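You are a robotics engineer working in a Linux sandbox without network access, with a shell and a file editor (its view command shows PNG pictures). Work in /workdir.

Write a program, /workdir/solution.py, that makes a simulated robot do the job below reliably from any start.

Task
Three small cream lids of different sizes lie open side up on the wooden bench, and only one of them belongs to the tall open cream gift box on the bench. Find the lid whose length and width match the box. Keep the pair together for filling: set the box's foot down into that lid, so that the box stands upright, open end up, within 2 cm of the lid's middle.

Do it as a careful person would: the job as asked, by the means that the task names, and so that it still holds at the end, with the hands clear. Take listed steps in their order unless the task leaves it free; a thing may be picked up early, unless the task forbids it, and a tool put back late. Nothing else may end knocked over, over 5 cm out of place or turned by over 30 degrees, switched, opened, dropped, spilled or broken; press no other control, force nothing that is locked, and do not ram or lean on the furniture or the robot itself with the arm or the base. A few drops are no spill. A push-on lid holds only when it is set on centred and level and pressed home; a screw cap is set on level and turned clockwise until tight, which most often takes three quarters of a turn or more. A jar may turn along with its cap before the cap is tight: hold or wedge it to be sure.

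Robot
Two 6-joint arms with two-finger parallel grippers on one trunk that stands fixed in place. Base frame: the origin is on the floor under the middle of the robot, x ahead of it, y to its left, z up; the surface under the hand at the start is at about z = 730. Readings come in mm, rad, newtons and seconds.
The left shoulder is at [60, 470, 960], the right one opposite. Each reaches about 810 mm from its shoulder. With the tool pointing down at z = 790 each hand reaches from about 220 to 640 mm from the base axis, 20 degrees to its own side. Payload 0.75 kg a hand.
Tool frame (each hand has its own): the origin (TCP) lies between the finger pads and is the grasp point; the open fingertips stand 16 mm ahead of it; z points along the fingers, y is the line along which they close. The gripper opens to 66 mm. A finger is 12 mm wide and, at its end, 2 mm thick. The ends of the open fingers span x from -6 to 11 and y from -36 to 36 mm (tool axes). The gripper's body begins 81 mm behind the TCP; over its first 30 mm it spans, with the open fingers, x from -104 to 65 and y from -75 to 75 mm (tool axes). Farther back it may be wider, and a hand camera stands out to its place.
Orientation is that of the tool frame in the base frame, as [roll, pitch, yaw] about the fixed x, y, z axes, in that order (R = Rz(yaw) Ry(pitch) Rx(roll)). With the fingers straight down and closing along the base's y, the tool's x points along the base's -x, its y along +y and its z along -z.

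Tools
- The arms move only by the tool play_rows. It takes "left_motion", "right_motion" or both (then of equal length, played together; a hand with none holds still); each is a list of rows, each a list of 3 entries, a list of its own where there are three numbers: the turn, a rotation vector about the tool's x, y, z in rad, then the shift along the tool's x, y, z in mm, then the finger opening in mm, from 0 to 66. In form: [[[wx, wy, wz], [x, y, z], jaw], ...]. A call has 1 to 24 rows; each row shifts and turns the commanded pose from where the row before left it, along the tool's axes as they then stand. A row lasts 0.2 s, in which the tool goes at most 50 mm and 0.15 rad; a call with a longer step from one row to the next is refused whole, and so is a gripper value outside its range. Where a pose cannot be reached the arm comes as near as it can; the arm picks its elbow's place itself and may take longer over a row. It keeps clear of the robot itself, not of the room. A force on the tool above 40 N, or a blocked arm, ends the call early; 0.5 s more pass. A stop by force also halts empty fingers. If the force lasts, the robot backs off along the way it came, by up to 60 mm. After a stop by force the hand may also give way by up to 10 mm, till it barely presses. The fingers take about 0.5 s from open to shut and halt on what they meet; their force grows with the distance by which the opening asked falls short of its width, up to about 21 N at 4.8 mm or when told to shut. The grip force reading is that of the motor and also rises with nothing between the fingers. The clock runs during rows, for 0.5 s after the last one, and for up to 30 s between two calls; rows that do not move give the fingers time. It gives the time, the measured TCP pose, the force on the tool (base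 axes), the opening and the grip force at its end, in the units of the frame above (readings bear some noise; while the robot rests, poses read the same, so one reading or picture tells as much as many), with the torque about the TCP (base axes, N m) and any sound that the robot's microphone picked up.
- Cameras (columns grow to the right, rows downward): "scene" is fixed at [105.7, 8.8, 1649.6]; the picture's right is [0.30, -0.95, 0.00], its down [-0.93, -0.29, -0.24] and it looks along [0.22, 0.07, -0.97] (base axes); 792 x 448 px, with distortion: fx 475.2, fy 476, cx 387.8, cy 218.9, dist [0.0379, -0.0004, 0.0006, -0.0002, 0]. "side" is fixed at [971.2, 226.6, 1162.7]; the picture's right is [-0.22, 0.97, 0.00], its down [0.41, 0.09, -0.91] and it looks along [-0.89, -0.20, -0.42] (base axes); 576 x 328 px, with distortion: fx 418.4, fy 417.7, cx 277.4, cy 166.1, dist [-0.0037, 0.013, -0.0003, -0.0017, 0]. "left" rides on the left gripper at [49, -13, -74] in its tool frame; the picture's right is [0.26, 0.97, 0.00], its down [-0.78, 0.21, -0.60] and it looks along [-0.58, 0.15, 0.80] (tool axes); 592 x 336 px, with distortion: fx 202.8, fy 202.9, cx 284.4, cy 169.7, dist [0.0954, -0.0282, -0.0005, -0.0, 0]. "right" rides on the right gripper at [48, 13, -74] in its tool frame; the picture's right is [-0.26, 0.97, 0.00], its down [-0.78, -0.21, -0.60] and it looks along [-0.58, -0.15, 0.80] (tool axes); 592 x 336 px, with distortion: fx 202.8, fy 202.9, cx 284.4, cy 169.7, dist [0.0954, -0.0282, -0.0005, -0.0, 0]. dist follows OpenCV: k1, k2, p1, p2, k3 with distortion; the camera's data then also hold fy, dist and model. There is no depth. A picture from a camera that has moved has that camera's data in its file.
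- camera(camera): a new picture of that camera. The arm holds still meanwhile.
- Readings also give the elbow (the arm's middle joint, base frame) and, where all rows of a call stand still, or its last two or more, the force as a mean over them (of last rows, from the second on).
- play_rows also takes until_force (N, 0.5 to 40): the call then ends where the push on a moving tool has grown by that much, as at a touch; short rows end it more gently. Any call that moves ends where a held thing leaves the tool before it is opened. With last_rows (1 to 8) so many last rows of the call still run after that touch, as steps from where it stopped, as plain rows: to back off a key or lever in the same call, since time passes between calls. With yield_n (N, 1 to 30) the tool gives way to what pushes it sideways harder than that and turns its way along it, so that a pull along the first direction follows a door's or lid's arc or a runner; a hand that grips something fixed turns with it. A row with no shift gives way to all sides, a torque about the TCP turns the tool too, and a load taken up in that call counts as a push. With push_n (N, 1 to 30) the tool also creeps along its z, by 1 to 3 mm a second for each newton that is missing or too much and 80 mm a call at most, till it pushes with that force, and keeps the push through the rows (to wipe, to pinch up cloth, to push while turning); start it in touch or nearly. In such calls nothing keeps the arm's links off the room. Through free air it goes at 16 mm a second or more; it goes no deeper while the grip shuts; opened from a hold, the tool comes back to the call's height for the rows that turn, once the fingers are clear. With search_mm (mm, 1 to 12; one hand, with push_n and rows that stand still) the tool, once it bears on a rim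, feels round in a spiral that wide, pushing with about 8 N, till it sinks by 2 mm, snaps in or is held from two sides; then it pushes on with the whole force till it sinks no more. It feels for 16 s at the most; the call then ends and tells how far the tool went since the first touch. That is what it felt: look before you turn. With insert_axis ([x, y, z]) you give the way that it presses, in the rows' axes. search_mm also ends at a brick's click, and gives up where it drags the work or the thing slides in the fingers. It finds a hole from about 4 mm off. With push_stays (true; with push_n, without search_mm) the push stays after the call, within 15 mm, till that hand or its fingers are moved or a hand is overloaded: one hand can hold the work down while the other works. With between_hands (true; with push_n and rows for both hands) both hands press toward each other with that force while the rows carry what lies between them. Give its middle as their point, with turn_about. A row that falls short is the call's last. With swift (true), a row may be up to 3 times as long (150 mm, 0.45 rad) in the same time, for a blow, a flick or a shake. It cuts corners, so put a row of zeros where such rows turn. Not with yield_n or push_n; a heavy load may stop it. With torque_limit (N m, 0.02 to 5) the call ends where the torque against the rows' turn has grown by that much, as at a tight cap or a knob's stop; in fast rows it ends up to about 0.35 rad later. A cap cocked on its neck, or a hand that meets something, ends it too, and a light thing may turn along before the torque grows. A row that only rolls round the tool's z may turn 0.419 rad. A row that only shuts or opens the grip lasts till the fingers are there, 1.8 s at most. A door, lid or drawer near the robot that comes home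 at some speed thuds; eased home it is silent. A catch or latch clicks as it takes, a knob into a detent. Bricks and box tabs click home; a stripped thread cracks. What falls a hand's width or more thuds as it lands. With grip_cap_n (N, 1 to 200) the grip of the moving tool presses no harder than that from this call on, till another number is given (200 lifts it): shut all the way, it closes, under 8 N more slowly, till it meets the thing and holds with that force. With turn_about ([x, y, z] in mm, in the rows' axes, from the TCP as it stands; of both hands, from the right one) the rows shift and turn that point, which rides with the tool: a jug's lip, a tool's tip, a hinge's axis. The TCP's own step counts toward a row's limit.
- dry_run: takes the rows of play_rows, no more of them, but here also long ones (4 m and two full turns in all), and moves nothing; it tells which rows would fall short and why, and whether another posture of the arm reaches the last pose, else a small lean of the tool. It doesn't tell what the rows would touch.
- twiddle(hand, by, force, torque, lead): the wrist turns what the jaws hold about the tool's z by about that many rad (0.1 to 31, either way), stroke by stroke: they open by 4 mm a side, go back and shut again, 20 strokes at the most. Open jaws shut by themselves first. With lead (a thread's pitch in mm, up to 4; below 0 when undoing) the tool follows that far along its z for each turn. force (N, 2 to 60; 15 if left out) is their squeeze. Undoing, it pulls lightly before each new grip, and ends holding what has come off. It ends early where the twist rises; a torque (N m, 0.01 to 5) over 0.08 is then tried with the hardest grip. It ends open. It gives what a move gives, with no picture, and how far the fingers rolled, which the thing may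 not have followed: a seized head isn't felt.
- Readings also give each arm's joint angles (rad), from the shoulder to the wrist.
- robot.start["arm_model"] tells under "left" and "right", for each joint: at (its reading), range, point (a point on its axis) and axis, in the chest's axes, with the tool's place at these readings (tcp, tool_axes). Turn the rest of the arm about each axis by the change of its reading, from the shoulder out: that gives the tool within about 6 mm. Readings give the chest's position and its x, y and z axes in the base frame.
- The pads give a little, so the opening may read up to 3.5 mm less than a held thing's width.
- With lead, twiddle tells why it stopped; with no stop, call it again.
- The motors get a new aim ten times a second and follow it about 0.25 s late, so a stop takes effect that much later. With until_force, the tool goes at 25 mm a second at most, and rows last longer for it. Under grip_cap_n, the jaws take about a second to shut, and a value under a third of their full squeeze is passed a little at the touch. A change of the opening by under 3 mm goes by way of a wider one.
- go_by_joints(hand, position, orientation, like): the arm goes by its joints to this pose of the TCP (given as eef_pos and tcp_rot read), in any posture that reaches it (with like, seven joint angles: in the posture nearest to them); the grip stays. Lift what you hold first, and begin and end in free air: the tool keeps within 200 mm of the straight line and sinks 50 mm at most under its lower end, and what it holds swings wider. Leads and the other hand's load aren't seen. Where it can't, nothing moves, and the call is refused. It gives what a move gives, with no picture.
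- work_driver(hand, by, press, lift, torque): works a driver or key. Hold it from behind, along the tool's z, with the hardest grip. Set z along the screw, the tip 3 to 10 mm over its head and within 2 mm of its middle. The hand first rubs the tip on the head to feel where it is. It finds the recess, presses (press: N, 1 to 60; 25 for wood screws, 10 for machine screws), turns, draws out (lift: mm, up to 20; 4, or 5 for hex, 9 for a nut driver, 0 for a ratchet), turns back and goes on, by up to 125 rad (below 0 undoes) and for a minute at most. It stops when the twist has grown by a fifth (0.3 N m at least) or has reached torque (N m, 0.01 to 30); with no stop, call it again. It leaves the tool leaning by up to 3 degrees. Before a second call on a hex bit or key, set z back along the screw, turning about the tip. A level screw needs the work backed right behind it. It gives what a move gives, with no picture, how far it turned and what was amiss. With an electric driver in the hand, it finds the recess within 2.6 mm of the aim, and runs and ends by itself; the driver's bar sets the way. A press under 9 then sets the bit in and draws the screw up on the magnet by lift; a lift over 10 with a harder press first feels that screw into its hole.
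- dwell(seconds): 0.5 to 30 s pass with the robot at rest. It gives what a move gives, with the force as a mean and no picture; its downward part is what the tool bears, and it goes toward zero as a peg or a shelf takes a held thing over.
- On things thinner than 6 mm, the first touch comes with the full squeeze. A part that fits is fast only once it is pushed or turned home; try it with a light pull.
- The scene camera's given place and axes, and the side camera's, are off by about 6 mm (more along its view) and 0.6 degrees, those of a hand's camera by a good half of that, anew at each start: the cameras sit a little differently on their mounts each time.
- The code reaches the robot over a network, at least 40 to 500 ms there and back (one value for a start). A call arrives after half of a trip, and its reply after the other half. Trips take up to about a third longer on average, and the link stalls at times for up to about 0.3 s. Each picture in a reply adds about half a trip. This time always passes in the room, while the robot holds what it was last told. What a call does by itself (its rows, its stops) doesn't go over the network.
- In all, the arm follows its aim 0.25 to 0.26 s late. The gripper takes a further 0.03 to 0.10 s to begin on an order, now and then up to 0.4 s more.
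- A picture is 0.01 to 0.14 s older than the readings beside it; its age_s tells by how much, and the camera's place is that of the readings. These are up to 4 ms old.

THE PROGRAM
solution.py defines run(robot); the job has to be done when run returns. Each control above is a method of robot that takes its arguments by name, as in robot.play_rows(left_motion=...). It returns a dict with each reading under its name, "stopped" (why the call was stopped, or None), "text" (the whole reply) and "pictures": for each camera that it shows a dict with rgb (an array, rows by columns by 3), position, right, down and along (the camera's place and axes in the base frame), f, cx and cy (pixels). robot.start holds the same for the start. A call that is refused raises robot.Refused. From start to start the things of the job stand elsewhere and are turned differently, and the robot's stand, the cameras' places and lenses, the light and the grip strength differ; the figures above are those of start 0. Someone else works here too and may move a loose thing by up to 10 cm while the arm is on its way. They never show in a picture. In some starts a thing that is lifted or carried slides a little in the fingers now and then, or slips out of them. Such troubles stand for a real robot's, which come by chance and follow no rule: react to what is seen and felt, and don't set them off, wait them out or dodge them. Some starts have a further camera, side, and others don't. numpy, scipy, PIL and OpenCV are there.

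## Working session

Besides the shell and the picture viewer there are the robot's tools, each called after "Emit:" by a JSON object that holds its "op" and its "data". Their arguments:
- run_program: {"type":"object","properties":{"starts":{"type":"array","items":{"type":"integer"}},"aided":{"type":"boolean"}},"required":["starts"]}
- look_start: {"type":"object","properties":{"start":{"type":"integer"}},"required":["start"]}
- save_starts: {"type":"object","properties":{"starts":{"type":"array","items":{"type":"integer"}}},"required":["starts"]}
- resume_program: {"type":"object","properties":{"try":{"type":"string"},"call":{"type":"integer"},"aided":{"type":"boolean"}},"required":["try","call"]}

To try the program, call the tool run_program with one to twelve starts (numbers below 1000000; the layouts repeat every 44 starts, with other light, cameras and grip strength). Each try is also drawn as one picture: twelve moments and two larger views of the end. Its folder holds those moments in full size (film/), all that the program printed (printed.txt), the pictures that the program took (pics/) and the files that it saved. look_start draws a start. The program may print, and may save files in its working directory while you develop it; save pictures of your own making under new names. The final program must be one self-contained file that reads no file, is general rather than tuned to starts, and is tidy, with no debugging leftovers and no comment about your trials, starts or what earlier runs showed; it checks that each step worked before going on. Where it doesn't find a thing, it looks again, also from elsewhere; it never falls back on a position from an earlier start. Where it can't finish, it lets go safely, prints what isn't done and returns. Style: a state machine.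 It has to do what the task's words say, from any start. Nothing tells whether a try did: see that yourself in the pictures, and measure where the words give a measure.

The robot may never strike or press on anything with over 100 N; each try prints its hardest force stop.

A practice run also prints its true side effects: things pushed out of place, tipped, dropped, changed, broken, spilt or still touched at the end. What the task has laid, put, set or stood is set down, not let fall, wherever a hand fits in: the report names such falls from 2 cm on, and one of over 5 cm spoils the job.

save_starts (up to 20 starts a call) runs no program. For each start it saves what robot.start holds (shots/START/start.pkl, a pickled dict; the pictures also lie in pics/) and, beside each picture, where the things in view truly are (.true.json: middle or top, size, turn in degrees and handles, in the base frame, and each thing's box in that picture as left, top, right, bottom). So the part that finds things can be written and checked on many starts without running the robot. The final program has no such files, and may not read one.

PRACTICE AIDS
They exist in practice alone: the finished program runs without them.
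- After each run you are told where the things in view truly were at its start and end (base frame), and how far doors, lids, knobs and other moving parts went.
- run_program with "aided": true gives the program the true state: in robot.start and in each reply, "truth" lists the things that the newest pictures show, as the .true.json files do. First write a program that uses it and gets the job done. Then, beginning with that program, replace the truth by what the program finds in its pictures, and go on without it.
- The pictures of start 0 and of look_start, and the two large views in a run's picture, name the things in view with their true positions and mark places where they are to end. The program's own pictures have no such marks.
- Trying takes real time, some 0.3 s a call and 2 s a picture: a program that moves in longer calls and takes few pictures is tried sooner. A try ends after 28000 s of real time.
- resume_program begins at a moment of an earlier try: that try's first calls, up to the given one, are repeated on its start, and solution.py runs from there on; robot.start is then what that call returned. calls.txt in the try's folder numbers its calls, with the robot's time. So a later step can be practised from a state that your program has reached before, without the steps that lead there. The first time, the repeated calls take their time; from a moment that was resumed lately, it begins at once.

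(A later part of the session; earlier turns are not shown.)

```bash
cd /workdir && cat src/a_head.py src/b_vision.py
```

```text
"""Stand the tall gift box in the lid that matches it.

The box and the lids are found by their cream rims. One hand carries the box,
the camera of the other hand watches its foot, and the foot goes into the lid
corner first. Lengths are in mm, angles in rad, poses are 4 x 4 matrices.
"""
from collections import Counter, namedtuple
from contextlib import suppress
from itertools import product

import cv2
import numpy as np
from scipy.spatial.transform import Rotation

BENCH_Z = 730.0
BOX = np.array([89.0, 44.0, 113.0])     # the gift box: length, width, height
LID_EXCESS = 6.0                        # a lid is this much longer and wider than its box
LID = np.array([BOX[0] + LID_EXCESS, BOX[1] + LID_EXCESS, 22.0])
BOARD = 2.0                             # thickness of the card
UP = np.array([0.0, 0.0, 1.0])
DEG = np.pi / 180
inv = np.linalg.inv
norm = np.linalg.norm


# ------------------------------------------------------------------ geometry

def rot(vector):
    return Rotation.from_rotvec(vector).as_matrix()


def rotvec(matrix):
    return Rotation.from_matrix(matrix).as_rotvec()


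def rx(a):
    return np.array([[1, 0, 0], [0, np.cos(a), -np.sin(a)], [0, np.sin(a), np.cos(a)]])


def ry(a):
    return np.array([[np.cos(a), 0, np.sin(a)], [0, 1, 0], [-np.sin(a), 0, np.cos(a)]])


def rz(a):
    return np.array([[np.cos(a), -np.sin(a), 0], [np.sin(a), np.cos(a), 0], [0, 0, 1]])


def unit(v):
    return v / (norm(v, axis=-1, keepdims=True) + 1e-12)


def frame(rotation=np.eye(3), position=(0, 0, 0)):
    pose = np.eye(4)
    pose[:3, :3], pose[:3, 3] = rotation, position
    return pose


def shift(x, y, z):
    return frame(position=(x, y, z))


def apply(pose, points):
    return np.asarray(points, float) @ pose[:3, :3].T + pose[:3, 3]


def turn_about(pivot, rotation):
    return frame(rotation, pivot - rotation @ pivot)


def on_bench(x, y, yaw):
    return frame(rz(yaw), (x, y, BENCH_Z))


def yaw_of(pose):
    return np.arctan2(pose[1, 0], pose[0, 0])


def tilt_of(pose):
    return np.arccos(np.clip(pose[2, 2], -1, 1))


def gap(a, b):
    """Distance and angle between two poses."""
    return norm(a[:3, 3] - b[:3, 3]), norm(rotvec(a[:3, :3].T @ b[:3, :3]))


def blend(a, b, t):
    turn = rotvec(a[:3, :3].T @ b[:3, :3])
    return frame(a[:3, :3] @ rot(t * turn), (1 - t) * a[:3, 3] + t * b[:3, 3])


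def facing_like(pose, other):
    """Of the two poses that a half turn makes alike, the one nearer to `other`."""
    return pose if pose[:3, 0] @ other[:3, 0] >= 0 else pose @ frame(rz(np.pi))


# -------------------------------------------------------------------- vision

class View:
    """A picture with its camera."""

    def __init__(self, picture):
        axes = np.column_stack([picture[k] for k in ("right", "down", "along")])
        self.pose = frame(rot(rotvec(axes)), picture["position"])
        self.focal = np.array([picture["f"], picture.get("fy", picture["f"])])
        self.centre = np.array([picture["cx"], picture["cy"]])
        self.dist = picture.get("dist", np.zeros(5))
        self.rgb = np.asarray(picture["rgb"], np.float32) + 15
        self.size = np.array(self.rgb.shape[1::-1])
        self.black = 0.36 * np.percentile(self.rgb[..., 0], 85)     # the robot is darker than this

    @property
    def eye(self):
        return self.pose[:3, 3]

    def project(self, points):
        """Pixels of base-frame points; those out of the lens's field get negative ones."""
        p = (points - self.eye) @ self.pose[:3, :3]
        depth = np.maximum(p[..., 2], 1e-3)
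        x, y = p[..., 0] / depth, p[..., 1] / depth
        k1, k2, p1, p2, k3 = self.dist
        r2 = x * x + y * y
        radial = 1 + r2 * (k1 + r2 * (k2 + r2 * k3))
        xy = np.stack([x * radial + 2 * p1 * x * y + p2 * (r2 + 2 * x * x),
                       y * radial + p1 * (r2 + 2 * y * y) + 2 * p2 * x * y], -1)
        return np.where(r2[..., None] < 3.2, xy * self.focal + self.centre, -99.0)

    def shows(self, pixels, margin=0):
        return np.all((pixels >= margin) & (pixels <= self.size - 1 - margin), axis=-1)

    def sample(self, pixels):
        return cv2.remap(self.rgb, pixels.astype(np.float32), None, cv2.INTER_LINEAR,
                         borderMode=cv2.BORDER_REPLICATE)


# A rectangular rim, as it would be if it lay at the height of a lid's rim.
Rim = namedtuple("Rim", "middle yaw length width score shade")
MAP_STEP, MAP_REACH, MAP_MIDDLE = 1.5, 450.0, np.array([470.0, 0.0])


def map_points(turn, cells):
    """Base-frame points of cells (column, row) of a map of the bench that is turned by `turn`."""
    xy = (cells * MAP_STEP - MAP_REACH) @ rz(turn)[:2, :2].T + MAP_MIDDLE
    return np.concatenate([xy, np.full(xy.shape[:-1] + (1,), BENCH_Z + LID[2])], -1)


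def ridges(brightness, span):
    """How clearly (0 to 1) a thin bright line runs along the row through each cell."""
    smooth = cv2.blur(brightness, (5, 1))
    rise, fall = (smooth - np.roll(smooth, s, 0) for s in (span, -span))
    strength = 0.25 * np.maximum(rise, fall).clip(0, 0.3) + np.minimum(rise, fall).clip(-0.05)
    return cv2.dilate(np.clip((strength - 0.02) / 0.1, 0, 1), np.ones((3, 1)))


def rectangles(along, across, arm=12, smallest=16, largest=115):
    """Rectangles (score, left, top, right, bottom) whose four sides lie on ridges."""
    def corners(sx, sy):
        a = cv2.blur(along, (arm, 1), anchor=(0 if sx > 0 else arm - 1, 0))
        b = cv2.blur(across, (1, arm), anchor=(0, 0 if sy > 0 else arm - 1))
        both = cv2.GaussianBlur(a * b, (0, 0), 0.8)
        return np.argwhere((both > 0.15) & (both == cv2.dilate(both, np.ones((5, 5)))))[:, ::-1]

    rows, columns = np.cumsum(along, 1), np.cumsum(across, 0)
    found = []
    for sy in (1, -1):
        first, second = corners(1, sy), corners(-1, -sy)
        span = (second[None] - first[:, None]) * (1, sy)
        i, j = np.nonzero(np.all((span >= smallest) & (span <= largest), -1))
        (x0, y0), (x1, y1) = np.minimum(first[i], second[j]).T, np.maximum(first[i], second[j]).T
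        sides = np.array([(rows[y, x1] - rows[y, x0]) / (x1 - x0) for y in (y0, y1)]
                         + [(columns[y1, x] - columns[y0, x]) / (y1 - y0) for x in (x0, x1)])
        score = 0.7 * sides.mean(0) + 0.3 * sides.min(0)
        found += [r for r in zip(score, x0, y0, x1, y1) if r[0] > 0.45]
    return found


def find_rims(view):
    """The rims in a picture that have grey card inside and wood around them."""
    n = int(2 * MAP_REACH / MAP_STEP)
    cells = np.stack(np.meshgrid(np.arange(n), np.arange(n)), -1).astype(float)
    flat = np.log(view.sample(view.project(map_points(0, cells))))
    pixel = (view.eye[2] - BENCH_Z) / view.focal[0]
    span = int(np.clip(round(1.8 * pixel / MAP_STEP), 2, 4))
    found = []
    for turn in np.arange(0, 90, 2.5) * DEG:
        matrix = cv2.getRotationMatrix2D((n / 2, n / 2), turn / DEG, 1)
        image = cv2.warpAffine(flat, matrix, (n, n), borderMode=cv2.BORDER_REPLICATE)
        bright, warmth = image[..., 1].copy(), image[..., 0] - image[..., 2]
        for score, x0, y0, x1, y1 in rectangles(ridges(bright, span), ridges(bright.T, span).T):
            if min(x0, y0) < 10:
                continue
            inside = np.s_[y0 + 3:y1 - 2, x0 + 3:x1 - 2]
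            around = np.s_[y0 - 10:y1 + 11, x0 - 10:x1 + 11]
            if np.percentile(warmth[around], 80) - np.percentile(warmth[inside], 85) < 0.15:
                continue
            rim = np.median(bright[[y0, y1], x0:x1])
            size = np.array([x1 - x0, y1 - y0]) * MAP_STEP + BOARD
            middle = map_points(turn, np.array([x0 + x1, y0 + y1]) / 2)[:2]
            found.append(Rim(middle, turn + (size[1] > size[0]) * np.pi / 2, size.max(), size.min(),
                             score, rim - np.percentile(bright[inside], 35)))
    rims = []
    for rim in sorted(found, key=lambda r: -r.score):
        if all(norm(rim.middle - r.middle) + abs(rim.length - r.length) / 2 > 12 for r in rims):
            rims.append(rim)
    return rims


def raised(view, rim, height):
    """The pose and the length and width of a thing of this height that has this rim."""
    scale = (view.eye[2] - BENCH_Z - height) / (view.eye[2] - BENCH_Z - LID[2])
    middle = view.eye[:2] + scale * (rim.middle - view.eye[:2])
    return on_bench(*middle, rim.yaw), scale * np.array([rim.length, rim.width])
```

```bash
cd /workdir && cat src/c_fit.py src/d_arm.py
```

```text
# The pose of an open box, how much of its visible outline the picture bears
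# out (0 to 1), on how many short pieces of edge, and the pose's 6 x 6 covariance.
Fit = namedtuple("Fit", "pose support pieces covariance")
PIECE = 7.0     # length in pixels of a piece of edge
FROM_AFAR = (6, 4, 3, 2, 1.5)   # how many pixels to search for edges, round by round
GRAIN = 0.7     # edges are placed in pixels, or in steps of so many mm where those are greater


def merit(fit):
    return fit.support * np.sqrt(fit.pieces)


def hidden_by(pose, size, eye, points, margin=2.0):
    """Which points lie in or behind a box, seen from `eye`."""
    start = apply(inv(pose), eye) - (0, 0, size[2] / 2)
    way = (points - eye) @ pose[:3, :3] + 1e-9
    low, high = (-size / 2 - margin - start) / way, (size / 2 + margin - start) / way
    enter, leave = np.minimum(low, high).max(1), np.maximum(low, high).min(1)
    return (enter < leave) & (enter < 1) & (leave > 0)


def outline(view, size, pose, blocker=None):
    """Visible pieces of an open box's edges.

    Gives their middles in the box's frame, their normals in the picture (on the
    rim, towards the opening) and their widths in pixels (0 for a plain edge).
    """
    eye = apply(inv(pose), view.eye)
    feet = np.array([[1, -1, 0], [1, 1, 0], [-1, 1, 0], [-1, -1, 0]]) * size / 2
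    normals = np.array([[1, 0, 0], [0, 1, 0], [-1, 0, 0], [0, -1, 0]])
    facing = [unit(eye - (feet[i] + feet[(i + 1) % 4]) / 2) @ normals[i] for i in range(4)]
    top, edges = size[2] * UP, []
    for i in range(4):
        a, b, inward = feet[i], feet[(i + 1) % 4], -normals[i] * BOARD / 2
        if eye[2] > size[2]:
            edges.append((a + top + inward, b + top + inward, inward))
        elif facing[i] > 0:
            edges.append((a + top, b + top, 0 * UP))
        if facing[i] > 0.08:
            edges.append((a, b, 0 * UP))
        if max(facing[i], facing[i - 1]) > 0.08:
            edges.append((a, a + top, 0 * UP))
    pieces = [np.zeros((0, 9))]
    for a, b, inward in edges:
        ends = view.project(apply(pose, [a, b]))
        count = int(np.clip(norm(ends[1] - ends[0]) / PIECE - 0.4, 0, 24))
        for t in (np.arange(count) + 0.7) / (count + 0.4):
            pieces.append([np.r_[a + t * (b - a), unit(b - a), inward]])
    points, way, inward = np.split(np.concatenate(pieces), 3, axis=1)
    pixels = view.project(apply(pose, points))
    across = unit(view.project(apply(pose, points + way)) - pixels)[:, ::-1] * (1, -1)
    width = 2 * np.sum((view.project(apply(pose, points + inward)) - pixels) * across, 1)
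    across[width < 0] *= -1
    width = np.where(abs(width) > 0.5, abs(width), 0)
    seen = view.shows(pixels, 5)
    if blocker is not None:
        seen &= ~hidden_by(*blocker, view.eye, apply(pose, points))
    return points[seen], across[seen], width[seen]


def edge_offsets(view, pixels, across, width, grain, reach):
    """How many grains along its normal the picture has each piece, how clearly, and if it is unhidden."""
    steps = np.arange(-reach, reach + 0.01, 0.25)
    along = across[:, ::-1] * (1, -1)

    def colours(side):
        line = pixels[:, None] + (steps * grain[:, None] + side[:, None])[..., None] * across[:, None]
        return np.mean([view.sample(line + t * along[:, None]) for t in np.arange(-3, 4)], 0)

    half = np.maximum(width / 2, 0.7)
    outer, outer_rim, inner_rim, inner = (colours(s) for s in
                                          (-half - 0.7, 0.7 - half, half - 0.7, half + 0.7))
    level = (outer + outer_rim + inner_rim + inner).mean(1, keepdims=True) / 4
    rise, fall = (outer_rim - outer) / level, (inner_rim - inner) / level
    rim = rise @ (0, 0.7, 0.3) + fall @ (0.7, 0.6, -0.3)
    # From close by the card's seams show as thin lines; only a true edge also parts what lies farther off.
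    changes = np.array([inner - outer, colours(2.5 * grain - 1.1) - colours(1.1 - 2.5 * grain)]) / level
    near, far = np.hypot(changes[..., 1], 1.5 * (changes[..., 0] - changes[..., 2]))
    step = near * np.minimum(2 * far / (near + 1e-6), 1) ** 2
    lit = np.where(width[:, None] > 0, outer_rim[..., 0], np.minimum(outer, inner)[..., 0]) > view.black
    strength = np.where(width[:, None] > 0, rim, 0.6 * step)
    peak = np.zeros_like(lit)
    peak[:, 1:-1] = (strength[:, 1:-1] >= strength[:, :-2]) & (strength[:, 1:-1] > strength[:, 2:])
    merit = peak * lit * np.sqrt(strength.clip(0, 0.3)) * np.exp(-0.5 * (steps / reach) ** 2)
    rows, best = np.arange(len(pixels)), merit.argmax(1).clip(1, len(steps) - 2)
    before, at, after = (strength[rows, best + k] for k in (-1, 0, 1))
    offset = steps[best] + np.clip(0.125 * (before - after) / (before - 2 * at + after - 1e-9), -0.2, 0.2)
    clarity = np.clip((at - 0.015) / 0.05, 0, 1) * (merit.max(1) > 0)
    return offset, clarity, lit[:, len(steps) // 2] | (clarity > 0)


def fit_box(view, size, guess, pivot, spread, blocker=None, start=None, reaches=(4, 3, 2, 1.5)):
    """Fits an open box to the picture's edges, beginning at `start`.

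    `spread` tells how far it may differ from `guess`: three turns about `pivot`, three shifts.
    """
    def pose_at(x):
        return shift(*x[3:]) @ turn_about(pivot, rot(x[:3])) @ guess

    change = (guess if start is None else start) @ inv(guess)
    x = np.r_[rotvec(change[:3, :3]), apply(change, pivot) - pivot]
    prior = np.diag(1 / np.asarray(spread, float) ** 2)
    for reach in reaches:
        points, across, width = outline(view, size, pose_at(x), blocker)
        if len(points) < 8:
            return Fit(guess, 0.0, 0, inv(prior))
        pixels = view.project(apply(pose_at(x), points))
        grain = np.maximum(GRAIN * view.focal[0] / norm(apply(pose_at(x), points) - view.eye, axis=1), 1)
        offset, clarity, unhidden = edge_offsets(view, pixels, across, width, grain, reach)

        def miss(y):
            return np.sum((view.project(apply(pose_at(y), points)) - pixels) * across, 1) / grain - offset

        slope = np.column_stack([(miss(x + 1e-4 * e) + offset) / 1e-4 for e in np.eye(6)])
        for scale in (reach / 2, reach / 3, reach / 4):
            residual = miss(x)
            weight = clarity / (1 + (residual / scale) ** 2) ** 2 / 0.3 ** 2
            normal = slope.T @ (weight[:, None] * slope) + prior
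            x = x - np.linalg.solve(normal, slope.T @ (weight * residual) + prior @ x)
    matched = np.sum(clarity * np.exp(-0.5 * (miss(x) / 0.6) ** 2))
    return Fit(pose_at(x), matched / max(unhidden.sum(), 1), matched, inv(normal))


def edge_maps(view):
    """For eight directions of the normal: how clearly (0 to 1) there is an edge near each pixel."""
    log = np.log(cv2.GaussianBlur(view.rgb, (0, 0), 0.7))
    image = np.dstack([log[..., 1], 1.5 * (log[..., 0] - log[..., 2])])
    lit = cv2.dilate(view.rgb[..., 0], np.ones((3, 3))) > view.black
    x, y = np.meshgrid(np.arange(-5, 6), np.arange(-5, 6))
    maps = []
    for angle in np.arange(8) * np.pi / 8:
        n, t = x * np.cos(angle) + y * np.sin(angle), y * np.cos(angle) - x * np.sin(angle)
        kernel = n * np.exp(-n ** 2 / 1.2 - t ** 2 / 12)
        maps.append(norm(cv2.filter2D(image, -1, kernel / np.sum(kernel * n)), axis=-1))
    maps = np.array(maps)
    maps = np.clip((maps - 0.3 * maps.max(0) - 0.008) / 0.03, 0, 1) * lit
    return np.array([cv2.GaussianBlur(m, (0, 0), 1.0) for m in maps])


def search_box(view, size, guess, pivot, spread, blocker=None, sweep=9 * DEG):
    """As fit_box, for a box that may show up to `sweep` off the guessed line of sight."""
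    points, across, _ = outline(view, size, guess, blocker)
    if len(points) < 8:
        return Fit(guess, 0.0, 0, np.diag(np.square(spread)))
    maps = edge_maps(view)
    direction = np.round(np.arctan2(across[:, 1], across[:, 0]) / (np.pi / 8)).astype(int) % 8
    middle = apply(guess, points.mean(0))
    sight = unit(middle - view.eye)
    sideways = unit(np.cross(sight, view.pose[:3, 1]))
    angles = np.arange(-sweep, sweep, 1.5 / view.focal[0])
    grid = np.array(list(product(angles, angles)))
    swings = rot(grid @ np.array([sideways, np.cross(sight, sideways)]))
    trials = []
    for roll, nearer in product(np.array([-5, 0, 5]) * DEG, (-0.06, 0, 0.06)):
        pose = shift(*nearer * (view.eye - middle)) @ turn_about(middle, rot(roll * sight)) @ guess
        rays = apply(pose, points) - view.eye
        pixels = view.project(rays @ swings.transpose(0, 2, 1) + view.eye)
        u, v = np.round(pixels).clip(0, view.size - 1).astype(int).transpose(2, 0, 1)
        score = (maps[direction, v, u] * view.shows(pixels)).mean(1)
        score = score.reshape(len(angles), -1).astype(np.float32)
        for i in np.flatnonzero(score == cv2.dilate(score, np.ones((5, 5)))):
            trials.append((score.flat[i], i, pose))
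    trials.sort(key=lambda trial: -trial[0])
    fits = [fit_box(view, size, guess, pivot, spread, blocker,
                    turn_about(view.eye, swings[i]) @ pose, reaches=FROM_AFAR)
            for _, i, pose in trials[:10]]
    return max(fits, key=merit)


def search_held(view, guess, spread):
    """As fit_box, in the tool's frame, for a box that may have slid and turned between the pads."""
    def fit(start, reaches):
        return fit_box(view, BOX, guess, np.zeros(3), spread, None, start, reaches)

    stayed = fit(guess, FROM_AFAR)
    if stayed.support > 0.68:
        return stayed
    starts = [frame(ry(turn * DEG)) @ guess @ shift(0, 0, -drop)
              for turn, drop in product(range(-20, 21, 5), range(-3, 25, 3))]
    rough = sorted((fit(start, (20, 12, 7, 4)) for start in starts), key=merit, reverse=True)
    return max([stayed] + [fit(result.pose, (4, 3, 2, 1.5)) for result in rough[:8]], key=merit)


# A fingertip's outline in the tool frame, from the finger's inner face, and the
# shifts by which a hand's camera may sit off its given place.
FINGER = np.array([[13.9, 13.4, -9.6], [9.3, 0, 16.1], [-0.8, 0, 15.6], [-8.0, 1.3, -9.6]])
MOUNT_SHIFTS = np.array(list(product(np.arange(-11, 11.1, 1.0), repeat=3)))


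def finger_votes(view, tool, opening):
    """For each shift of the camera: how well the fingertips' dark outline then fits the picture."""
    votes = np.zeros(len(MOUNT_SHIFTS))
    for side in (1, -1):
        corners = (FINGER + (0, opening / 2, 0)) * (1, side, 1)
        pixels = view.project(apply(tool, corners))
        for i in range(3):
            outward = unit(pixels[i + 1] - pixels[i])[::-1] * (1, -1)
            outward *= np.sign(outward @ (pixels[i] - pixels.mean(0)))
            edge = np.linspace(corners[i], corners[i + 1], 9)[1:-1]
            edge = view.project(apply(tool, edge - MOUNT_SHIFTS[:, None]))
            inside, outside, beyond = (view.sample(edge + d * outward)[..., 0] for d in (-1.2, 1.2, 3))
            votes += np.mean((outside - inside) / (beyond + 10) * (inside < 1.3 * view.black), 1)
    return votes


# ---------------------------------------------------------------------- arms

UPPER_ARM, FOREARM, HAND = 306.0, 300.0, 200.0
TOOL_AXES = np.array([[0.0, 0, 1], [0, 1, 0], [-1, 0, 0]])
# Joints: base, shoulder (from upright), elbow (from straight), forearm roll, wrist bend, hand roll.
JOINT_LOW = np.array([-3.05, -1.6, 0.0, -3.05, 0.15, -3.05])
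JOINT_HIGH = np.array([3.05, 1.417, 2.9, 3.05, 2.19, 3.05])
# How far a joint's aim has to lead it while its angle grows or shrinks, with the arm stretched out.
LEAD_GROWING = np.array([1, 9, 10, 2, 1, 2]) / 1000
LEAD_SHRINKING = np.array([-1, -35, -6, -2, -8, -2]) / 1000
SHOULDER = {"left": np.array([60.0, 470, 960]), "right": np.array([60.0, -470, 960])}
PARKED = np.array([0.0, -0.35, 1.9, 0, 1.5, 0])
STRAIGHT = 0.65          # with the elbow bent less, friction can read as a great force along the arm
OPEN, AJAR = 66.0, 8.0
GRIP_FORCE = 11.0       # N; the full squeeze would crush the box
# Balls (x, y, z, radius in the tool frame) that enclose a hand with open fingers.
HAND_BALLS = np.array([[0, 36, 2, 15], [0, -36, 2, 15], [0, 46, -32, 24], [0, -46, -32, 24],
                       [0, 56, -68, 30], [0, -56, -68, 30], [0, 66, -105, 36], [0, -66, -105, 36],
                       [0, 0, -110, 45], [0, 0, -160, 45], [-84, 0, -104, 42], [-42, 0, -125, 35],
                       [49, 0, -78, 30]], float)


def tool_pose(side, q):
    upper = rz(q[0]) @ ry(q[1] - np.pi / 2)
    fore = upper @ ry(q[2])
    hand = fore @ rx(q[3]) @ ry(q[4]) @ rx(q[5])
    return frame(hand @ TOOL_AXES,
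                 SHOULDER[side] + UPPER_ARM * upper[:, 0] + FOREARM * fore[:, 0] + HAND * hand[:, 0])


def wrist_from_shoulder(side, pose):
    return pose[:3, 3] - HAND * pose[:3, 2] - SHOULDER[side]


def joints_for(side, pose):
    """Joint angles (elbow up) for a pose; the arm is all but straight where that is too far."""
    w = wrist_from_shoulder(side, pose)
    elbow = np.arccos(np.clip((w @ w - UPPER_ARM ** 2 - FOREARM ** 2) / (2 * UPPER_ARM * FOREARM), -1, 0.985))
    base = np.arctan2(w[1], w[0])
    shoulder = (np.arctan2(np.hypot(w[0], w[1]), w[2])
                - np.arctan2(FOREARM * np.sin(elbow), UPPER_ARM + FOREARM * np.cos(elbow)))
    m = (rz(base) @ ry(shoulder + elbow - np.pi / 2)).T @ pose[:3, :3] @ TOOL_AXES.T
    return np.array([base, shoulder, elbow, np.arctan2(m[1, 0], -m[2, 0]),
                     np.arccos(np.clip(m[0, 0], -1, 1)), np.arctan2(m[0, 1], m[0, 2])])


def raised_shoulder(q):
    return q - (0, 0.2, 0, 0, 0, 0)


def leeway(side, poses):
    """About how many mm the arm stays from its limits along these poses; below 0 it fails."""
    q = np.array([joints_for(side, pose) for pose in poses])
    reach = UPPER_ARM + FOREARM - max(norm(wrist_from_shoulder(side, pose)) for pose in poses)
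    return min(reach, 150 * np.min(q - JOINT_LOW), 250 * np.min(JOINT_HIGH - q))


def arm_balls(side, q):
    pose = tool_pose(side, q)
    elbow = SHOULDER[side] + UPPER_ARM * (rz(q[0]) @ ry(q[1]))[:, 2]
    links = np.linspace(elbow, pose[:3, 3] - HAND * pose[:3, 2], 7)
    return np.r_[np.c_[apply(pose, HAND_BALLS[:, :3]), HAND_BALLS[:, 3]], np.c_[links, np.full(7, 45.0)]]


def box_balls(pose):
    return np.c_[apply(pose, list(product((-25, 25), (0,), (15, 55, 95)))), np.full(6, 34.0)]


def clearance(a, b):
    return np.min(norm(a[:, None, :3] - b[None, :, :3], axis=-1) - a[:, None, 3] - b[None, :, 3])


def lowest(balls):
    return np.min(balls[:, 2] - balls[:, 3])


def line(a, b, step=20.0):
    """Poses along the straight way from a to b, without a."""
    distance, angle = gap(a, b)
    count = int(np.ceil(max(distance, 250 * angle, 1e-6) / step))
    return [blend(a, b, t) for t in np.arange(1, count + 1) / count]


class Interrupted(Exception):
    """The robot ended a move early."""


class Arm:
    """One arm. Poses given to it are true ones: it allows for what its readings are known to be off."""

    def __init__(self, robot, side, both):
        self.robot, self.side, self.both = robot, side, both
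        self.take(robot.start)
        self.aim = self.read
        self.jaw = OPEN
        self.error = np.eye(4)      # of the readings: a turn about the tool's origin and a shift
        self.trim = np.zeros(6)
        self.growing = np.ones(6, bool)
        self.mount = inv(self.read) @ View(robot.start["pictures"][side]).pose
        self.mount_votes = -0.002 * np.sum(MOUNT_SHIFTS ** 2, 1)

    def take(self, reply):
        self.read = frame(Rotation.from_euler("xyz", reply[self.side + "_tcp_rot"]).as_matrix(),
                          reply[self.side + "_eef_pos"])
        self.width = reply[self.side + "_grip_width"]

    @property
    def pose(self):
        return frame(self.error[:3, :3] @ self.read[:3, :3], self.read[:3, 3] + self.error[:3, 3])

    @property
    def joints(self):
        return joints_for(self.side, self.read)

    def as_read(self, pose):
        return frame(self.error[:3, :3].T @ pose[:3, :3], pose[:3, 3] - self.error[:3, 3])

    def joints_at(self, pose):
        return joints_for(self.side, self.as_read(pose))

    def correct(self, change):
        """Takes note that the hand truly is at `change` @ its supposed pose."""
        true = change @ self.pose
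        self.error = frame(true[:3, :3] @ self.read[:3, :3].T, true[:3, 3] - self.read[:3, 3])

    def look(self, at_fingers=False):
        """A picture from the hand's camera; the open fingers in it can tell how that sits on the hand."""
        view = View(self.robot.camera(camera=self.side)["pictures"][self.side])
        self.read = view.pose @ inv(self.mount)
        if at_fingers:
            self.mount_votes += finger_votes(view, self.read, self.width)
        view.pose = self.pose @ shift(*MOUNT_SHIFTS[self.mount_votes.argmax()]) @ self.mount
        return view

    def play(self, aims, **options):
        """Sends aims for the tool, one row each. Raises Interrupted if the robot stops early."""
        steps = [a for pair in zip([self.aim] + aims, aims) for a in line(*pair, step=35.0)]
        for first in range(0, len(steps), 24):
            rows, aim = [], self.aim
            for goal in steps[first:first + 24]:
                step, aim = inv(aim) @ goal, goal
                rows.append([rotvec(step[:3, :3]).tolist(), step[:3, 3].tolist(), float(self.jaw)])
            reply = self.robot.play_rows(**{self.side + "_motion": rows}, **options)
            self.take(reply)
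            self.aim = aim
            if reply["stopped"]:
                self.aim_anew(reply)
                raise Interrupted(f"the {self.side} arm stopped: {reply['stopped']}")

    def aim_anew(self, reply):
        """After a stop it is unknown where the aims are: sets both to where the tools are."""
        for side in self.both:
            with suppress(self.robot.Refused):
                reply = self.robot.go_by_joints(hand=side, position=reply[side + "_eef_pos"],
                                                orientation=reply[side + "_tcp_rot"],
                                                like=reply[side + "_joint angles"])
        for arm in self.both.values():
            arm.take(reply)
            arm.aim, arm.trim = arm.read, np.zeros(6)

    def follow(self, path, tries=4):
        """Follows joint angles, aiming each joint ahead by what its friction holds it back."""
        aims, last = [], self.joints
        for q in path:
            moves = abs(q - last) > 0.004
            self.growing, last = np.where(moves, q > last, self.growing), np.where(moves, q, last)
            shrinking = LEAD_SHRINKING.copy()
            shrinking[1] *= norm(wrist_from_shoulder(self.side, tool_pose(self.side, q))[:2]) / 540
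            aims.append(tool_pose(self.side, q + self.trim + np.where(self.growing, LEAD_GROWING, shrinking)))
        try:
            self.play(aims)
        except Interrupted as stop:
            if tries == 1 or "force" not in str(stop) or self.joints[2] > STRAIGHT:
                raise
            self.follow(path[np.argmin(norm(path - self.joints, axis=1)):], tries - 1)

    def swing(self, goal):
        """Goes to joint angles, all joints together."""
        count = int(np.ceil(abs(goal - self.joints).max() / 0.06)) + 1
        self.trim = np.zeros(6)
        self.follow(np.linspace(self.joints, goal, count + 1)[1:])

    def glide(self, *goals, step=20.0):
        """Goes in straight lines through the goals, `step` mm a row."""
        goals = [self.as_read(goal) for goal in goals]
        poses = [p for pair in zip([self.read] + goals, goals) for p in line(*pair, step)]
        self.follow([joints_for(self.side, pose) for pose in poses])

    def take_up(self, target, share):
        """Aims beyond by a share of what the soft joints have left of the way to the target."""
        self.trim = np.clip(self.trim + share * (target - self.joints), -0.03, 0.03)

    def settle(self, goal, tolerance=2.0, step=20.0):
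        """Glides to the goal and corrects until the readings agree with it."""
        self.glide(goal, step=step)
        target = self.joints_at(goal)
        for _ in range(4):
            distance, angle = gap(self.pose, goal)
            if max(distance, 100 * angle) < tolerance:
                break
            self.take_up(target, 0.5)
            self.follow([target])

    def ease(self, goals, point, step, free=False):
        """Takes a point that rides with the tool along straight lines, never raising the shoulder.

        The shoulder sticks when it turns back, so the tool rather tips outward about the point.
        With `free` nothing is touched on the way, and what is left of it goes into the trim.
        """
        goals = [pose @ shift(*point) for pose in [self.read] + [self.as_read(goal) for goal in goals]]
        path = [self.joints]
        for pose in (p for pair in zip(goals, goals[1:]) for p in line(*pair, step)):
            axis = unit(np.cross(UP, pose[:3, 3] - SHOULDER[self.side]))
            for tip in np.arange(0, 4, 0.1) * DEG:
                q = joints_for(self.side, turn_about(pose[:3, 3], rot(tip * axis)) @ pose @ shift(*-point))
                if q[1] >= path[-1][1]:
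                    break
            path.append(q)
        self.follow(path[1:])
        if free:
            self.take_up(path[-1], 0.5)

    def grip(self, opening):
        self.jaw = opening
        self.play([self.aim] * 4, grip_cap_n=GRIP_FORCE)
```

```bash
cd /workdir && cat src/e_plan.py
```

```text
# ------------------------------------------------------------------ planning

# tool: the tool's pose in the box's frame. way_in: whence the tool comes, in the same frame.
Grasp = namedtuple("Grasp", "tool way_in opening width cost")
CARRY_HEIGHT = 52.0         # of the box's foot above the bench
ROLL, PITCH = 19 * DEG, 11 * DEG     # the box's tilt as its first corner goes in
INSET = 10.0                # how far from the lid's walls that corner goes in
HOVER, ENTRY = -30.0, 7.5   # its depth under the lid's rim while it is measured, and as it goes in
# From there on: depth, distance from the walls (below 0 it drags the lid into line) and share of the tilt.
SEATING = ((8, -2, 0.95), (9, -6, 0.6), (13, -9, 0.25), (20, -10, 0.05), (25, -10, 0))
# Rolls and pans (degrees) of the watching camera in which its own fingers hide little of the box.
FRAMINGS = [(0, 0), (15, 0), (-15, 0), *product((80, -80, 110, -110), (0, 25, -25))]


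def leaning(towards, lean, position):
    """A tool that points down, leaning towards a level direction, with its camera underneath."""
    z = towards * np.sin(lean) - UP * np.cos(lean)
    x = -towards * np.cos(lean) - UP * np.sin(lean)
    return frame(np.column_stack([x, np.cross(z, x), z]), position)


def all_grasps():
    """Across the box's width, leaning along it; or pinching an end wall, leaning across."""
    grasps = []
    for degrees, offset in product((-15, 0, 10, 20, 30, 40, 50, 60), (0, 12, 24)):
        tool = leaning(np.array([1.0, 0, 0]), degrees * DEG, (-offset, 0, BOX[2] - 32))
        grasps.append(Grasp(tool, unit(UP - tool[:3, 2]), OPEN, BOX[1], (degrees / 30) ** 2 + offset / 24))
    for degrees, side in product((10, 15, 20, 25, 30), (1.0, -1.0)):
        position = ((BOARD - BOX[0]) / 2, 6.5 * side, BOX[2] - min(26 - 0.6 * degrees, 14))
        tool = leaning(np.array([0, side, 0]), degrees * DEG, position)
        grasps.append(Grasp(tool, unit(UP - tool[:3, 2]), 36.0, BOARD, 3 + (degrees / 20) ** 2))
    return grasps


def hold_depth(tool):
    """How far the fingertips reach down over the box's rim."""
    return BOX[2] - apply(tool, (0, 0, 16))[2]


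def backed_off(grasp, distance):
    """The tool's pose in the box's frame when the fingertips are this far above the rim."""
    return shift(*grasp.way_in * (hold_depth(grasp.tool) + distance) / grasp.way_in[2]) @ grasp.tool


def foot_corner(corner):
    return np.r_[corner * BOX[:2] / 2, 0]


def entry_pose(corner, depth, inset=INSET, tilt=1.0):
    """The box's pose in the lid's frame, with this corner of its foot lowest, `depth` under the rim."""
    place = np.r_[corner * (LID[:2] / 2 - BOARD - inset), LID[2] - depth]
    return frame(ry(tilt * corner[0] * PITCH) @ rx(-tilt * corner[1] * ROLL), place) @ shift(*-foot_corner(corner))


def lifted(pose):
    return shift(0, 0, CARRY_HEIGHT) @ pose


def best_corner(side, tool, lid):
    """The leeway for putting the box in, and the corner to lead with: one from which the shoulder sinks."""
    options = [(-np.inf, None)]
    for corner in map(np.array, product((1, -1), repeat=2)):
        poses = [lid @ entry_pose(corner, *stage) @ tool for stage in ((HOVER,), (ENTRY,), SEATING[-1])]
        if joints_for(side, poses[2])[1] > joints_for(side, poses[1])[1] + 0.06:
            options.append((leeway(side, poses), corner))
    return max(options, key=lambda option: option[0])


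def carry_leeway(side, tool, start, end):
    poses = [pose @ tool for pose in [lifted(start)] + line(lifted(start), lifted(end), 60.0) + [end]]
    rolls = np.array([joints_for(side, pose) for pose in poses])[:, [3, 5]]
    return leeway(side, poses) if abs(np.diff(rolls, axis=0)).max() < 1.2 else -1.0


def tightness(room):
    return np.inf if room < 5 else (max(45 - room, 0) / 15) ** 2


def plan_transfer(box, goal):
    """The cheapest (cost, side, grasp, box pose, goal pose) to take the box to the goal in one go."""
    best = (np.inf, None, None, None, None)
    half_turns = (np.eye(4), frame(rz(np.pi)))
    for side, grasp, first, second in product(SHOULDER, all_grasps(), half_turns, half_turns):
        start, end = box @ first, goal @ second
        room = leeway(side, [start @ grasp.tool, start @ backed_off(grasp, 20),
                             end @ grasp.tool, end @ backed_off(grasp, 10)])
        if grasp.cost + tightness(room) >= best[0]:
            continue
        room = min(room, carry_leeway(side, grasp.tool, start, end), best_corner(side, grasp.tool, end)[0])
        rolls = [joints_for(side, pose @ grasp.tool)[5] for pose in (start, end)]
        cost = grasp.cost + tightness(room) + 0.2 * np.sum(np.square(rolls))
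        if cost < best[0]:
            best = (cost, side, grasp, start, end)
    return best


def camera_pose(target, azimuth, elevation, distance, roll=0.0, pan=0.0):
    """A hand camera's pose with the target in the upper half of the picture, clear of the fingers."""
    outward = np.array([np.cos(azimuth), np.sin(azimuth), 0])
    sight = -outward * np.cos(elevation) - UP * np.sin(elevation)
    right = unit(np.cross(UP, sight))
    axes = np.column_stack([right, np.cross(sight, right), sight]) @ rz(roll) @ ry(pan) @ rx(-20 * DEG)
    return frame(axes, target - distance * sight)


def lookout(side, mount, target):
    """Joint angles from which a hand's camera looks down on a part of the bench."""
    x, y, _ = SHOULDER[side] - target
    return joints_for(side, camera_pose(target, np.arctan2(y, x), 55 * DEG, 400) @ inv(mount))


def swing_is_clear(side, start, goal, obstacles, floor):
    for q in np.linspace(start, goal, 14)[1:]:
        balls = arm_balls(side, q)
        if lowest(balls) < floor or clearance(balls, obstacles) < 20:
            return False
    return True


def hidden_share(eye, points, balls):
    """The share of the points that the balls hide from the eye."""
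    rays, centres = points - eye, balls[:, :3] - eye
    along = np.clip(unit(rays) @ centres.T, 0, norm(rays, axis=1)[:, None])
    return np.mean(np.any(norm(along[..., None] * unit(rays)[:, None] - centres, axis=-1) < balls[:, 3], 1))


def plan_watch(side, start, mount, lid, holder_balls, sights):
    """Joint angles and an opening with which a hand's camera sees the lid and the box over it, or None.

    It prefers a line of sight that differs from the given ones. The box shows between the open
    fingers, or, with the camera on its side, above the shut ones.
    """
    target = apply(lid, (0, 0, 30))
    points = apply(lid, list(product((-45, 45), (-22, 22), (0, 22, 55, 90))))
    obstacles = np.r_[holder_balls, box_balls(lid), box_balls(lifted(lid))]
    options = []
    for place in product(np.arange(36) * 10 * DEG, np.array([25, 35, 45, 55]) * DEG,
                         (170, 195, 220, 250, 280, 320, 370, 420)):
        azimuth, elevation, distance = place
        eye = camera_pose(target, *place)[:3, 3]
        alike = [unit(target - eye) @ sight for sight in sights]
        if norm(eye - SHOULDER[side]) < 730 and max(alike, default=0) < 0.92:
            skew = abs((azimuth - yaw_of(lid)) % (np.pi / 2) - np.pi / 4) / (np.pi / 4)
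            cost = (distance / 50 + 2 * skew ** 3 + abs(elevation / DEG - 35) / 20
                    + 8 * hidden_share(eye, points, holder_balls)
                    + 24 * sum(max(cosine - 0.5, 0) ** 2 for cosine in alike))
            options += [(cost + 0.4 * (roll != 0) + 0.3 * (pan != 0), place, roll, pan) for roll, pan in FRAMINGS]
    for _, place, roll, pan in sorted(options):
        pose = camera_pose(target, *place, roll * DEG, pan * DEG) @ inv(mount)
        q = joints_for(side, pose)
        if (leeway(side, [pose]) > 20 and clearance(arm_balls(side, q), obstacles) > 35
                and all(swing_is_clear(side, other, q, obstacles, BENCH_Z + 70) for other in (start, PARKED))):
            return q, (OPEN if abs(roll) < 45 else AJAR)
    return None
```

```bash
cd /workdir && cat src/f_job.py
```

```text
# ------------------------------------------------------------------- the job

# How far poses may be off (three turns, three shifts): a hand from its readings, the box
# as it is gripped, and then as it slides between the pads (in the tool's axes).
HAND_SPREAD = np.r_[[4 * DEG] * 3, [12.0] * 3]
GRIP_SPREAD = np.r_[[2.5 * DEG] * 3, [2.0] * 3]
SLIP_SPREAD = np.array([0.3 * DEG, 12 * DEG, 0.3 * DEG, 10, 0.08, 10])
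# A picture and the poses of lid and box in it, all in the frame in which the readings put the held box.
Sighting = namedtuple("Sighting", "view lid box")


def levelled(pose):
    return on_bench(*pose[:2, 3], yaw_of(pose))


def is_down(box):
    return box[2, 3] - BENCH_Z < BOARD + 7 and tilt_of(box) < 5 * DEG


def reconcile(*sightings):
    """How badly sightings of the held box disagree, and the pose that suits them best."""
    def refit(pose):
        fits, weights, estimates = [], [], []
        for view, lid, _ in sightings:
            fit = fit_box(view, BOX, pose, pose[:3, 3], GRIP_SPREAD * (0.5, 0.5, 0.5, 1.5, 1.5, 1.5),
                          (lid, LID), reaches=FROM_AFAR)
            depth = np.r_[0, 0, 0, 3 * unit(view.eye)]      # one picture tells the distance poorly
            weights.append(inv(fit.covariance + np.diag(GRIP_SPREAD / 3.7) ** 2 + np.outer(depth, depth)))
            estimates.append(np.r_[rotvec(fit.pose[:3, :3]), fit.pose[:3, 3]])
            fits.append(fit)
        mean = np.linalg.solve(sum(weights), sum(w @ x for w, x in zip(weights, estimates)))
        discord = sum((x - mean) @ w @ (x - mean) for w, x in zip(weights, estimates))
        return sum(map(merit, fits)) - 0.05 * discord, discord, frame(rot(mean[:3]), mean[3:])

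    return max((refit(refit(sighting.box)[2]) for sighting in sightings), key=lambda result: result[0])[1:]


def identify(view):
    """The poses of the box and of the lid that matches it; None for what the picture lacks."""
    rims = [rim for rim in find_rims(view) if rim.score > 0.7]
    boxes = [rim for rim in rims if rim.shade > 0.35 and abs(raised(view, rim, BOX[2])[1] - BOX[:2]).max() < 8]
    box, size = None, BOX[:2]
    if boxes:
        darkest = max(boxes, key=lambda rim: rim.shade)
        rims = [rim for rim in rims if norm(rim.middle - darkest.middle) > 20]
        box, size = raised(view, darkest, BOX[2])
    lids = [raised(view, rim, LID[2]) for rim in rims if rim.shade < 0.6]
    lids = [(abs(measured - size - LID_EXCESS).max(), pose) for pose, measured in lids]
    misfit, lid = min(lids, key=lambda pair: pair[0], default=(np.inf, None))
    return box, (lid if misfit < 8 else None)


class Job:
    """A state machine: each state does one step, checks it and returns the next state."""

    def __init__(self, robot):
        self.robot = robot
        self.arms = {}
        self.arms.update({side: Arm(robot, side, self.arms) for side in SHOULDER})
        self.holder = self.watcher = None
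        self.box = self.lid = None      # where they stand; the box's place is kept while it is carried
        self.grasp = self.corner = None
        self.tool = None                # the tool's pose in the frame of the box, while it holds that
        self.home = None                # where the box stood on the bench, and the holder's error there
        self.engaged = False            # whether the holder's fingers may be round the box
        self.seated = False
        self.trouble = None
        self.visits = Counter()

    # ---- looking

    def overviews(self):
        """Pictures of the bench: from the fixed cameras, then from each hand in turn."""
        for name in ("scene", "side"):
            if name in self.robot.start["pictures"]:
                yield View(self.robot.camera(camera=name)["pictures"][name])
        for arm, y in product(self.arms.values(), (100, -100)):
            arm.error = np.eye(4)
            arm.swing(lookout(arm.side, arm.mount, np.array([480, y, BENCH_Z])))
            view = arm.look()
            arm.swing(PARKED)
            yield view

    def sight_box(self, spread, sweep):
        """Finds the standing box in the holder's camera, which tells where that hand truly is."""
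        view = self.holder.look(at_fingers=True)
        fit = search_box(view, BOX, self.box, view.eye, spread, sweep=sweep)
        if fit.support > 0.6:
            self.holder.correct(self.box @ inv(fit.pose))
        return fit.support > 0.6

    def held(self):
        return self.holder.pose @ inv(self.tool)

    def grips(self):
        return self.tool is not None and max(self.grasp.width - 4, 0.4) < self.holder.width < self.grasp.width + 5

    def see_held(self, spread=SLIP_SPREAD):
        """Takes note of how the box sits in the fingers. Tells whether it is there."""
        view = self.holder.look()
        view.pose = inv(self.holder.pose) @ view.pose
        fit = search_held(view, inv(self.tool), spread)
        if fit.support > 0.5 and (spread is GRIP_SPREAD or gap(fit.pose, inv(self.tool))[0] > 1.5):
            self.tool = inv(fit.pose)
        self.holder.take(self.robot.dwell(seconds=0.5))
        return fit.support > 0.5 and self.grips()

    def post_watcher(self, poses, sights):
        """Brings the watcher's camera to a new line of sight, clear of these poses of the holder."""
        holder, watcher = self.holder, self.watcher
        balls = np.concatenate([arm_balls(holder.side, holder.joints_at(pose)) for pose in poses])
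        post = plan_watch(watcher.side, watcher.joints, watcher.mount, self.lid, balls, sights)
        if post is not None:
            q, watcher.jaw = post
            watcher.swing(q)
        return post is not None

    def watch_line(self):
        return unit(apply(self.lid, (0, 0, 45)) - (self.watcher.pose @ self.watcher.mount)[:3, 3])

    def sight_pair(self):
        """The watcher's sighting of the lid and the box over it, or None."""
        view, held = self.watcher.look(), self.held()
        lid = search_box(view, LID, self.lid, view.eye, HAND_SPREAD, (held, BOX))
        if lid.support < 0.6 or lid.pieces < 10:
            return None
        self.watcher.correct(self.lid @ inv(lid.pose))
        view.pose, lid = inv(held) @ self.lid @ inv(lid.pose) @ view.pose, inv(held) @ self.lid
        box = search_box(view, BOX, np.eye(4), self.tool[:3, 3], HAND_SPREAD, (lid, LID))
        return Sighting(view, lid, box.pose) if box.support > 0.55 else None

    def sees_lid_round_foot(self):
        view = self.watcher.look()
        box = search_box(view, BOX, self.lid @ shift(0, 0, BOARD), view.eye, HAND_SPREAD / 2, (self.lid, LID))
        lid = fit_box(view, LID, box.pose @ shift(0, 0, -BOARD), box.pose[:3, 3], GRIP_SPREAD / 2,
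                      (box.pose, BOX - 4))
        return min(box.support, lid.support) > 0.5

    # ---- moving

    def lead(self, *stages, step=2.0, free=False):
        """Takes the leading corner of the box's foot through stages of entry_pose."""
        goals = [self.lid @ entry_pose(self.corner, *stage) @ self.tool for stage in stages]
        self.holder.ease(goals, apply(inv(self.tool), foot_corner(self.corner)), step, free)

    def corner_miss(self, depth):
        """How far the leading corner is beside its place at this depth, and how far above it."""
        now, goal = (apply(pose, foot_corner(self.corner))
                     for pose in (inv(self.lid) @ self.held(), entry_pose(self.corner, depth)))
        return norm(now[:2] - goal[:2]), now[2] - goal[2]

    def lead_to(self, depth):
        """Takes the leading corner to this depth through free air. Tells whether it got there."""
        for _ in range(4):
            self.lead((depth,), step=3.0, free=True)
            beside, above = self.corner_miss(depth)
            if beside < 2.5 and above < 2:
                break
        return beside < 6 and above < 5

    def let_go(self):
        """Opens the fingers and draws them off the box."""
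        arm, box = self.holder, self.box if self.tool is None else self.held()
        self.tool, arm.trim = None, np.zeros(6)
        arm.grip(self.grasp.opening)
        way_out = backed_off(self.grasp, 20)[:3, 3] - self.grasp.tool[:3, 3]
        arm.glide(shift(*box[:3, :3] @ way_out) @ arm.pose, step=8)
        self.engaged = False

    def park(self):
        if self.engaged:
            self.let_go()
        for arm in (self.watcher, *self.arms.values()):
            if arm is not None and abs(arm.joints - PARKED).max() > 0.1:
                if arm is self.holder:
                    arm.swing(raised_shoulder(arm.joints))
                arm.swing(PARKED)

    # ---- states

    def survey(self):
        """Finds the box and the lid that matches it, with the arms out of the way."""
        self.seated = False
        self.park()
        box = lid = None
        for view in self.overviews():
            box, lid = (new if old is None else old for old, new in zip((box, lid), identify(view)))
            if box is not None and lid is not None:
                self.box, self.lid = box, lid
                return self.plan
            if box is not None and self.home is not None and gap(box, self.lid)[0] < 35:
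                self.box = self.lid = facing_like(box, self.lid)    # it stands on the lid and hides that
                return self.approach
        self.trouble = f"the {'box' if box is None else 'matching lid'} was not found"
        return self.survey

    def plan(self):
        _, side, grasp, box, lid = plan_transfer(self.box, self.lid)
        if side is None:
            self.trouble = "no hand can take the box to the lid"
            return self.survey
        self.grasp, self.box, self.lid, self.home = grasp, box, lid, None
        self.holder, self.watcher = self.arms[side], self.arms["left" if side == "right" else "right"]
        self.holder.error = self.watcher.error = np.eye(4)
        return self.approach

    def approach(self):
        """Brings the open fingers down round the box, sighting it at each stage."""
        arm, grasp = self.holder, self.grasp
        above = arm.joints_at(self.box @ backed_off(grasp, 45))
        arm.jaw = OPEN
        arm.swing(raised_shoulder(above))
        arm.swing(above)
        seen = self.sight_box(HAND_SPREAD, 11 * DEG)
        arm.jaw, self.engaged = grasp.opening, seen
        for pose in (backed_off(grasp, 20), backed_off(grasp, 6), grasp.tool):
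            if seen:
                arm.settle(self.box @ pose, step=10)
                seen = self.sight_box(HAND_SPREAD / 2, 5 * DEG)
        if not seen:
            self.trouble = "the box was not where it had been seen"
            return self.survey
        return self.pick

    def pick(self):
        arm = self.holder
        arm.settle(self.box @ self.grasp.tool, step=8)
        arm.grip(0)
        self.tool, self.home = inv(self.box) @ arm.pose, self.home or (self.box, arm.error)
        if self.see_held(GRIP_SPREAD):
            arm.settle(lifted(arm.pose), tolerance=6, step=10)
            if self.see_held() and hold_depth(self.tool) > (15 if self.visits[self.pick] < 3 else 8):
                return self.carry
        self.trouble = "the box was not gripped firmly"
        return self.put_back

    def carry(self):
        arm = self.holder
        arm.glide(lifted(levelled(self.held())) @ self.tool, lifted(self.lid) @ self.tool, step=15)
        return self.tilt if self.see_held() else self.lost

    def tilt(self):
        """Hangs the box over the lid with one corner of its foot lowest."""
        room, self.corner = best_corner(self.holder.side, self.tool, self.lid)
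        if room < 0:
            self.trouble = "the lid is out of reach with this grip"
            return self.put_back
        self.holder.glide(self.lid @ entry_pose(self.corner, HOVER - 8) @ self.tool, step=10)
        self.lead((HOVER,), step=3.0, free=True)
        return self.measure

    def measure(self):
        """Finds where the box hangs over the lid, from new directions until two of them agree."""
        poses = [self.lid @ entry_pose(self.corner, *stage) @ self.tool for stage in ((HOVER,), (ENTRY,)) + SEATING]
        sights, sightings, results = [], [], []
        while len(sights) < (4 if sightings else 2) and self.post_watcher(poses, sights):
            if not self.see_held():
                return self.lost
            new = self.sight_pair()
            sights.append(self.watch_line())
            if new is not None:
                results += [reconcile(new, old) for old in sightings] or [(100, new.box)]
                sightings.append(new)
                if min(discord for discord, _ in results) < 12:
                    break
        if not results:
            self.trouble = "the lid was not where it had been seen"
            return self.put_back
        _, box = min(results, key=lambda result: result[0])
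        self.holder.correct(self.held() @ box @ inv(self.held()))
        return self.enter

    def enter(self):
        """Lowers the leading corner into the lid."""
        if self.lead_to(-10) and self.see_held() and self.lead_to(ENTRY):
            return self.seat
        self.trouble = "the box's foot did not get into the lid"
        return self.lift_out

    def seat(self):
        """Slides that corner into the lid's corner, then rights the box and lowers it."""
        self.lead(*SEATING)
        if self.see_held() and is_down(self.held()):
            return self.release
        self.trouble = "the box did not go down into the lid"
        return self.lift_out

    def release(self):
        self.box, self.lid, self.seated = self.held(), levelled(self.held()), True
        self.let_go()
        return self.inspect

    def inspect(self):
        """The watcher must see the lid round the box's foot, from one of three directions."""
        sights = []
        while not self.sees_lid_round_foot():
            sights.append(self.watch_line())
            if len(sights) == 3 or not self.post_watcher([self.holder.pose], sights):
                self.trouble = "the box did not stay upright in the lid"
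                return self.survey
        return self.verify

    def verify(self):
        """With the hands clear: the box must be where it was put, and its lid nowhere else."""
        self.park()
        for view in self.overviews():
            box, lid = identify(view)
            if lid is not None and gap(lid, self.lid)[0] > 35:
                break
            if box is not None and gap(box, self.lid)[0] < 35:
                self.trouble = None
                return None
        self.trouble = "the box was not seen standing in the lid"
        return self.survey

    def lift_out(self):
        """Lifts the box clear of the lid for another go."""
        arm = self.holder
        if not self.grips():
            return self.lost
        arm.trim = np.zeros(6)
        arm.glide(shift(0, 0, BENCH_Z + CARRY_HEIGHT - self.held()[2, 3]) @ arm.pose, step=6)
        return self.tilt if self.see_held() else self.lost

    def lost(self):
        self.trouble = "the box slipped in the fingers"
        return self.put_back

    def put_back(self):
        """Stands the box, if it is in the fingers, where it came from."""
        arm = self.holder
        if self.grips():
            self.watcher.swing(PARKED)
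            self.box, arm.error = self.home
            arm.glide(lifted(levelled(self.held())) @ self.tool, lifted(self.box) @ self.tool, step=15)
            self.see_held()
            arm.settle(shift(0, 0, 8) @ self.box @ self.tool, step=8)
            arm.glide(shift(0, 0, -3) @ self.box @ self.tool, step=3)
        return self.survey

    def recover(self):
        """After the robot has stopped a move."""
        return self.verify if self.seated else self.lift_out if self.grips() else self.survey

    def give_up(self):
        self.put_back()
        self.park()


def run(robot):
    job = Job(robot)
    state = job.survey
    while state:
        job.visits[state] += 1
        if job.visits[state] > 6:
            state = job.give_up
        try:
            state = state()
        except (Interrupted, robot.Refused) as stop:
            job.trouble, state = str(stop), None if state == job.give_up else job.recover
    print("Done: the box stands in its lid." if job.trouble is None else f"Not done: {job.trouble}.")
```

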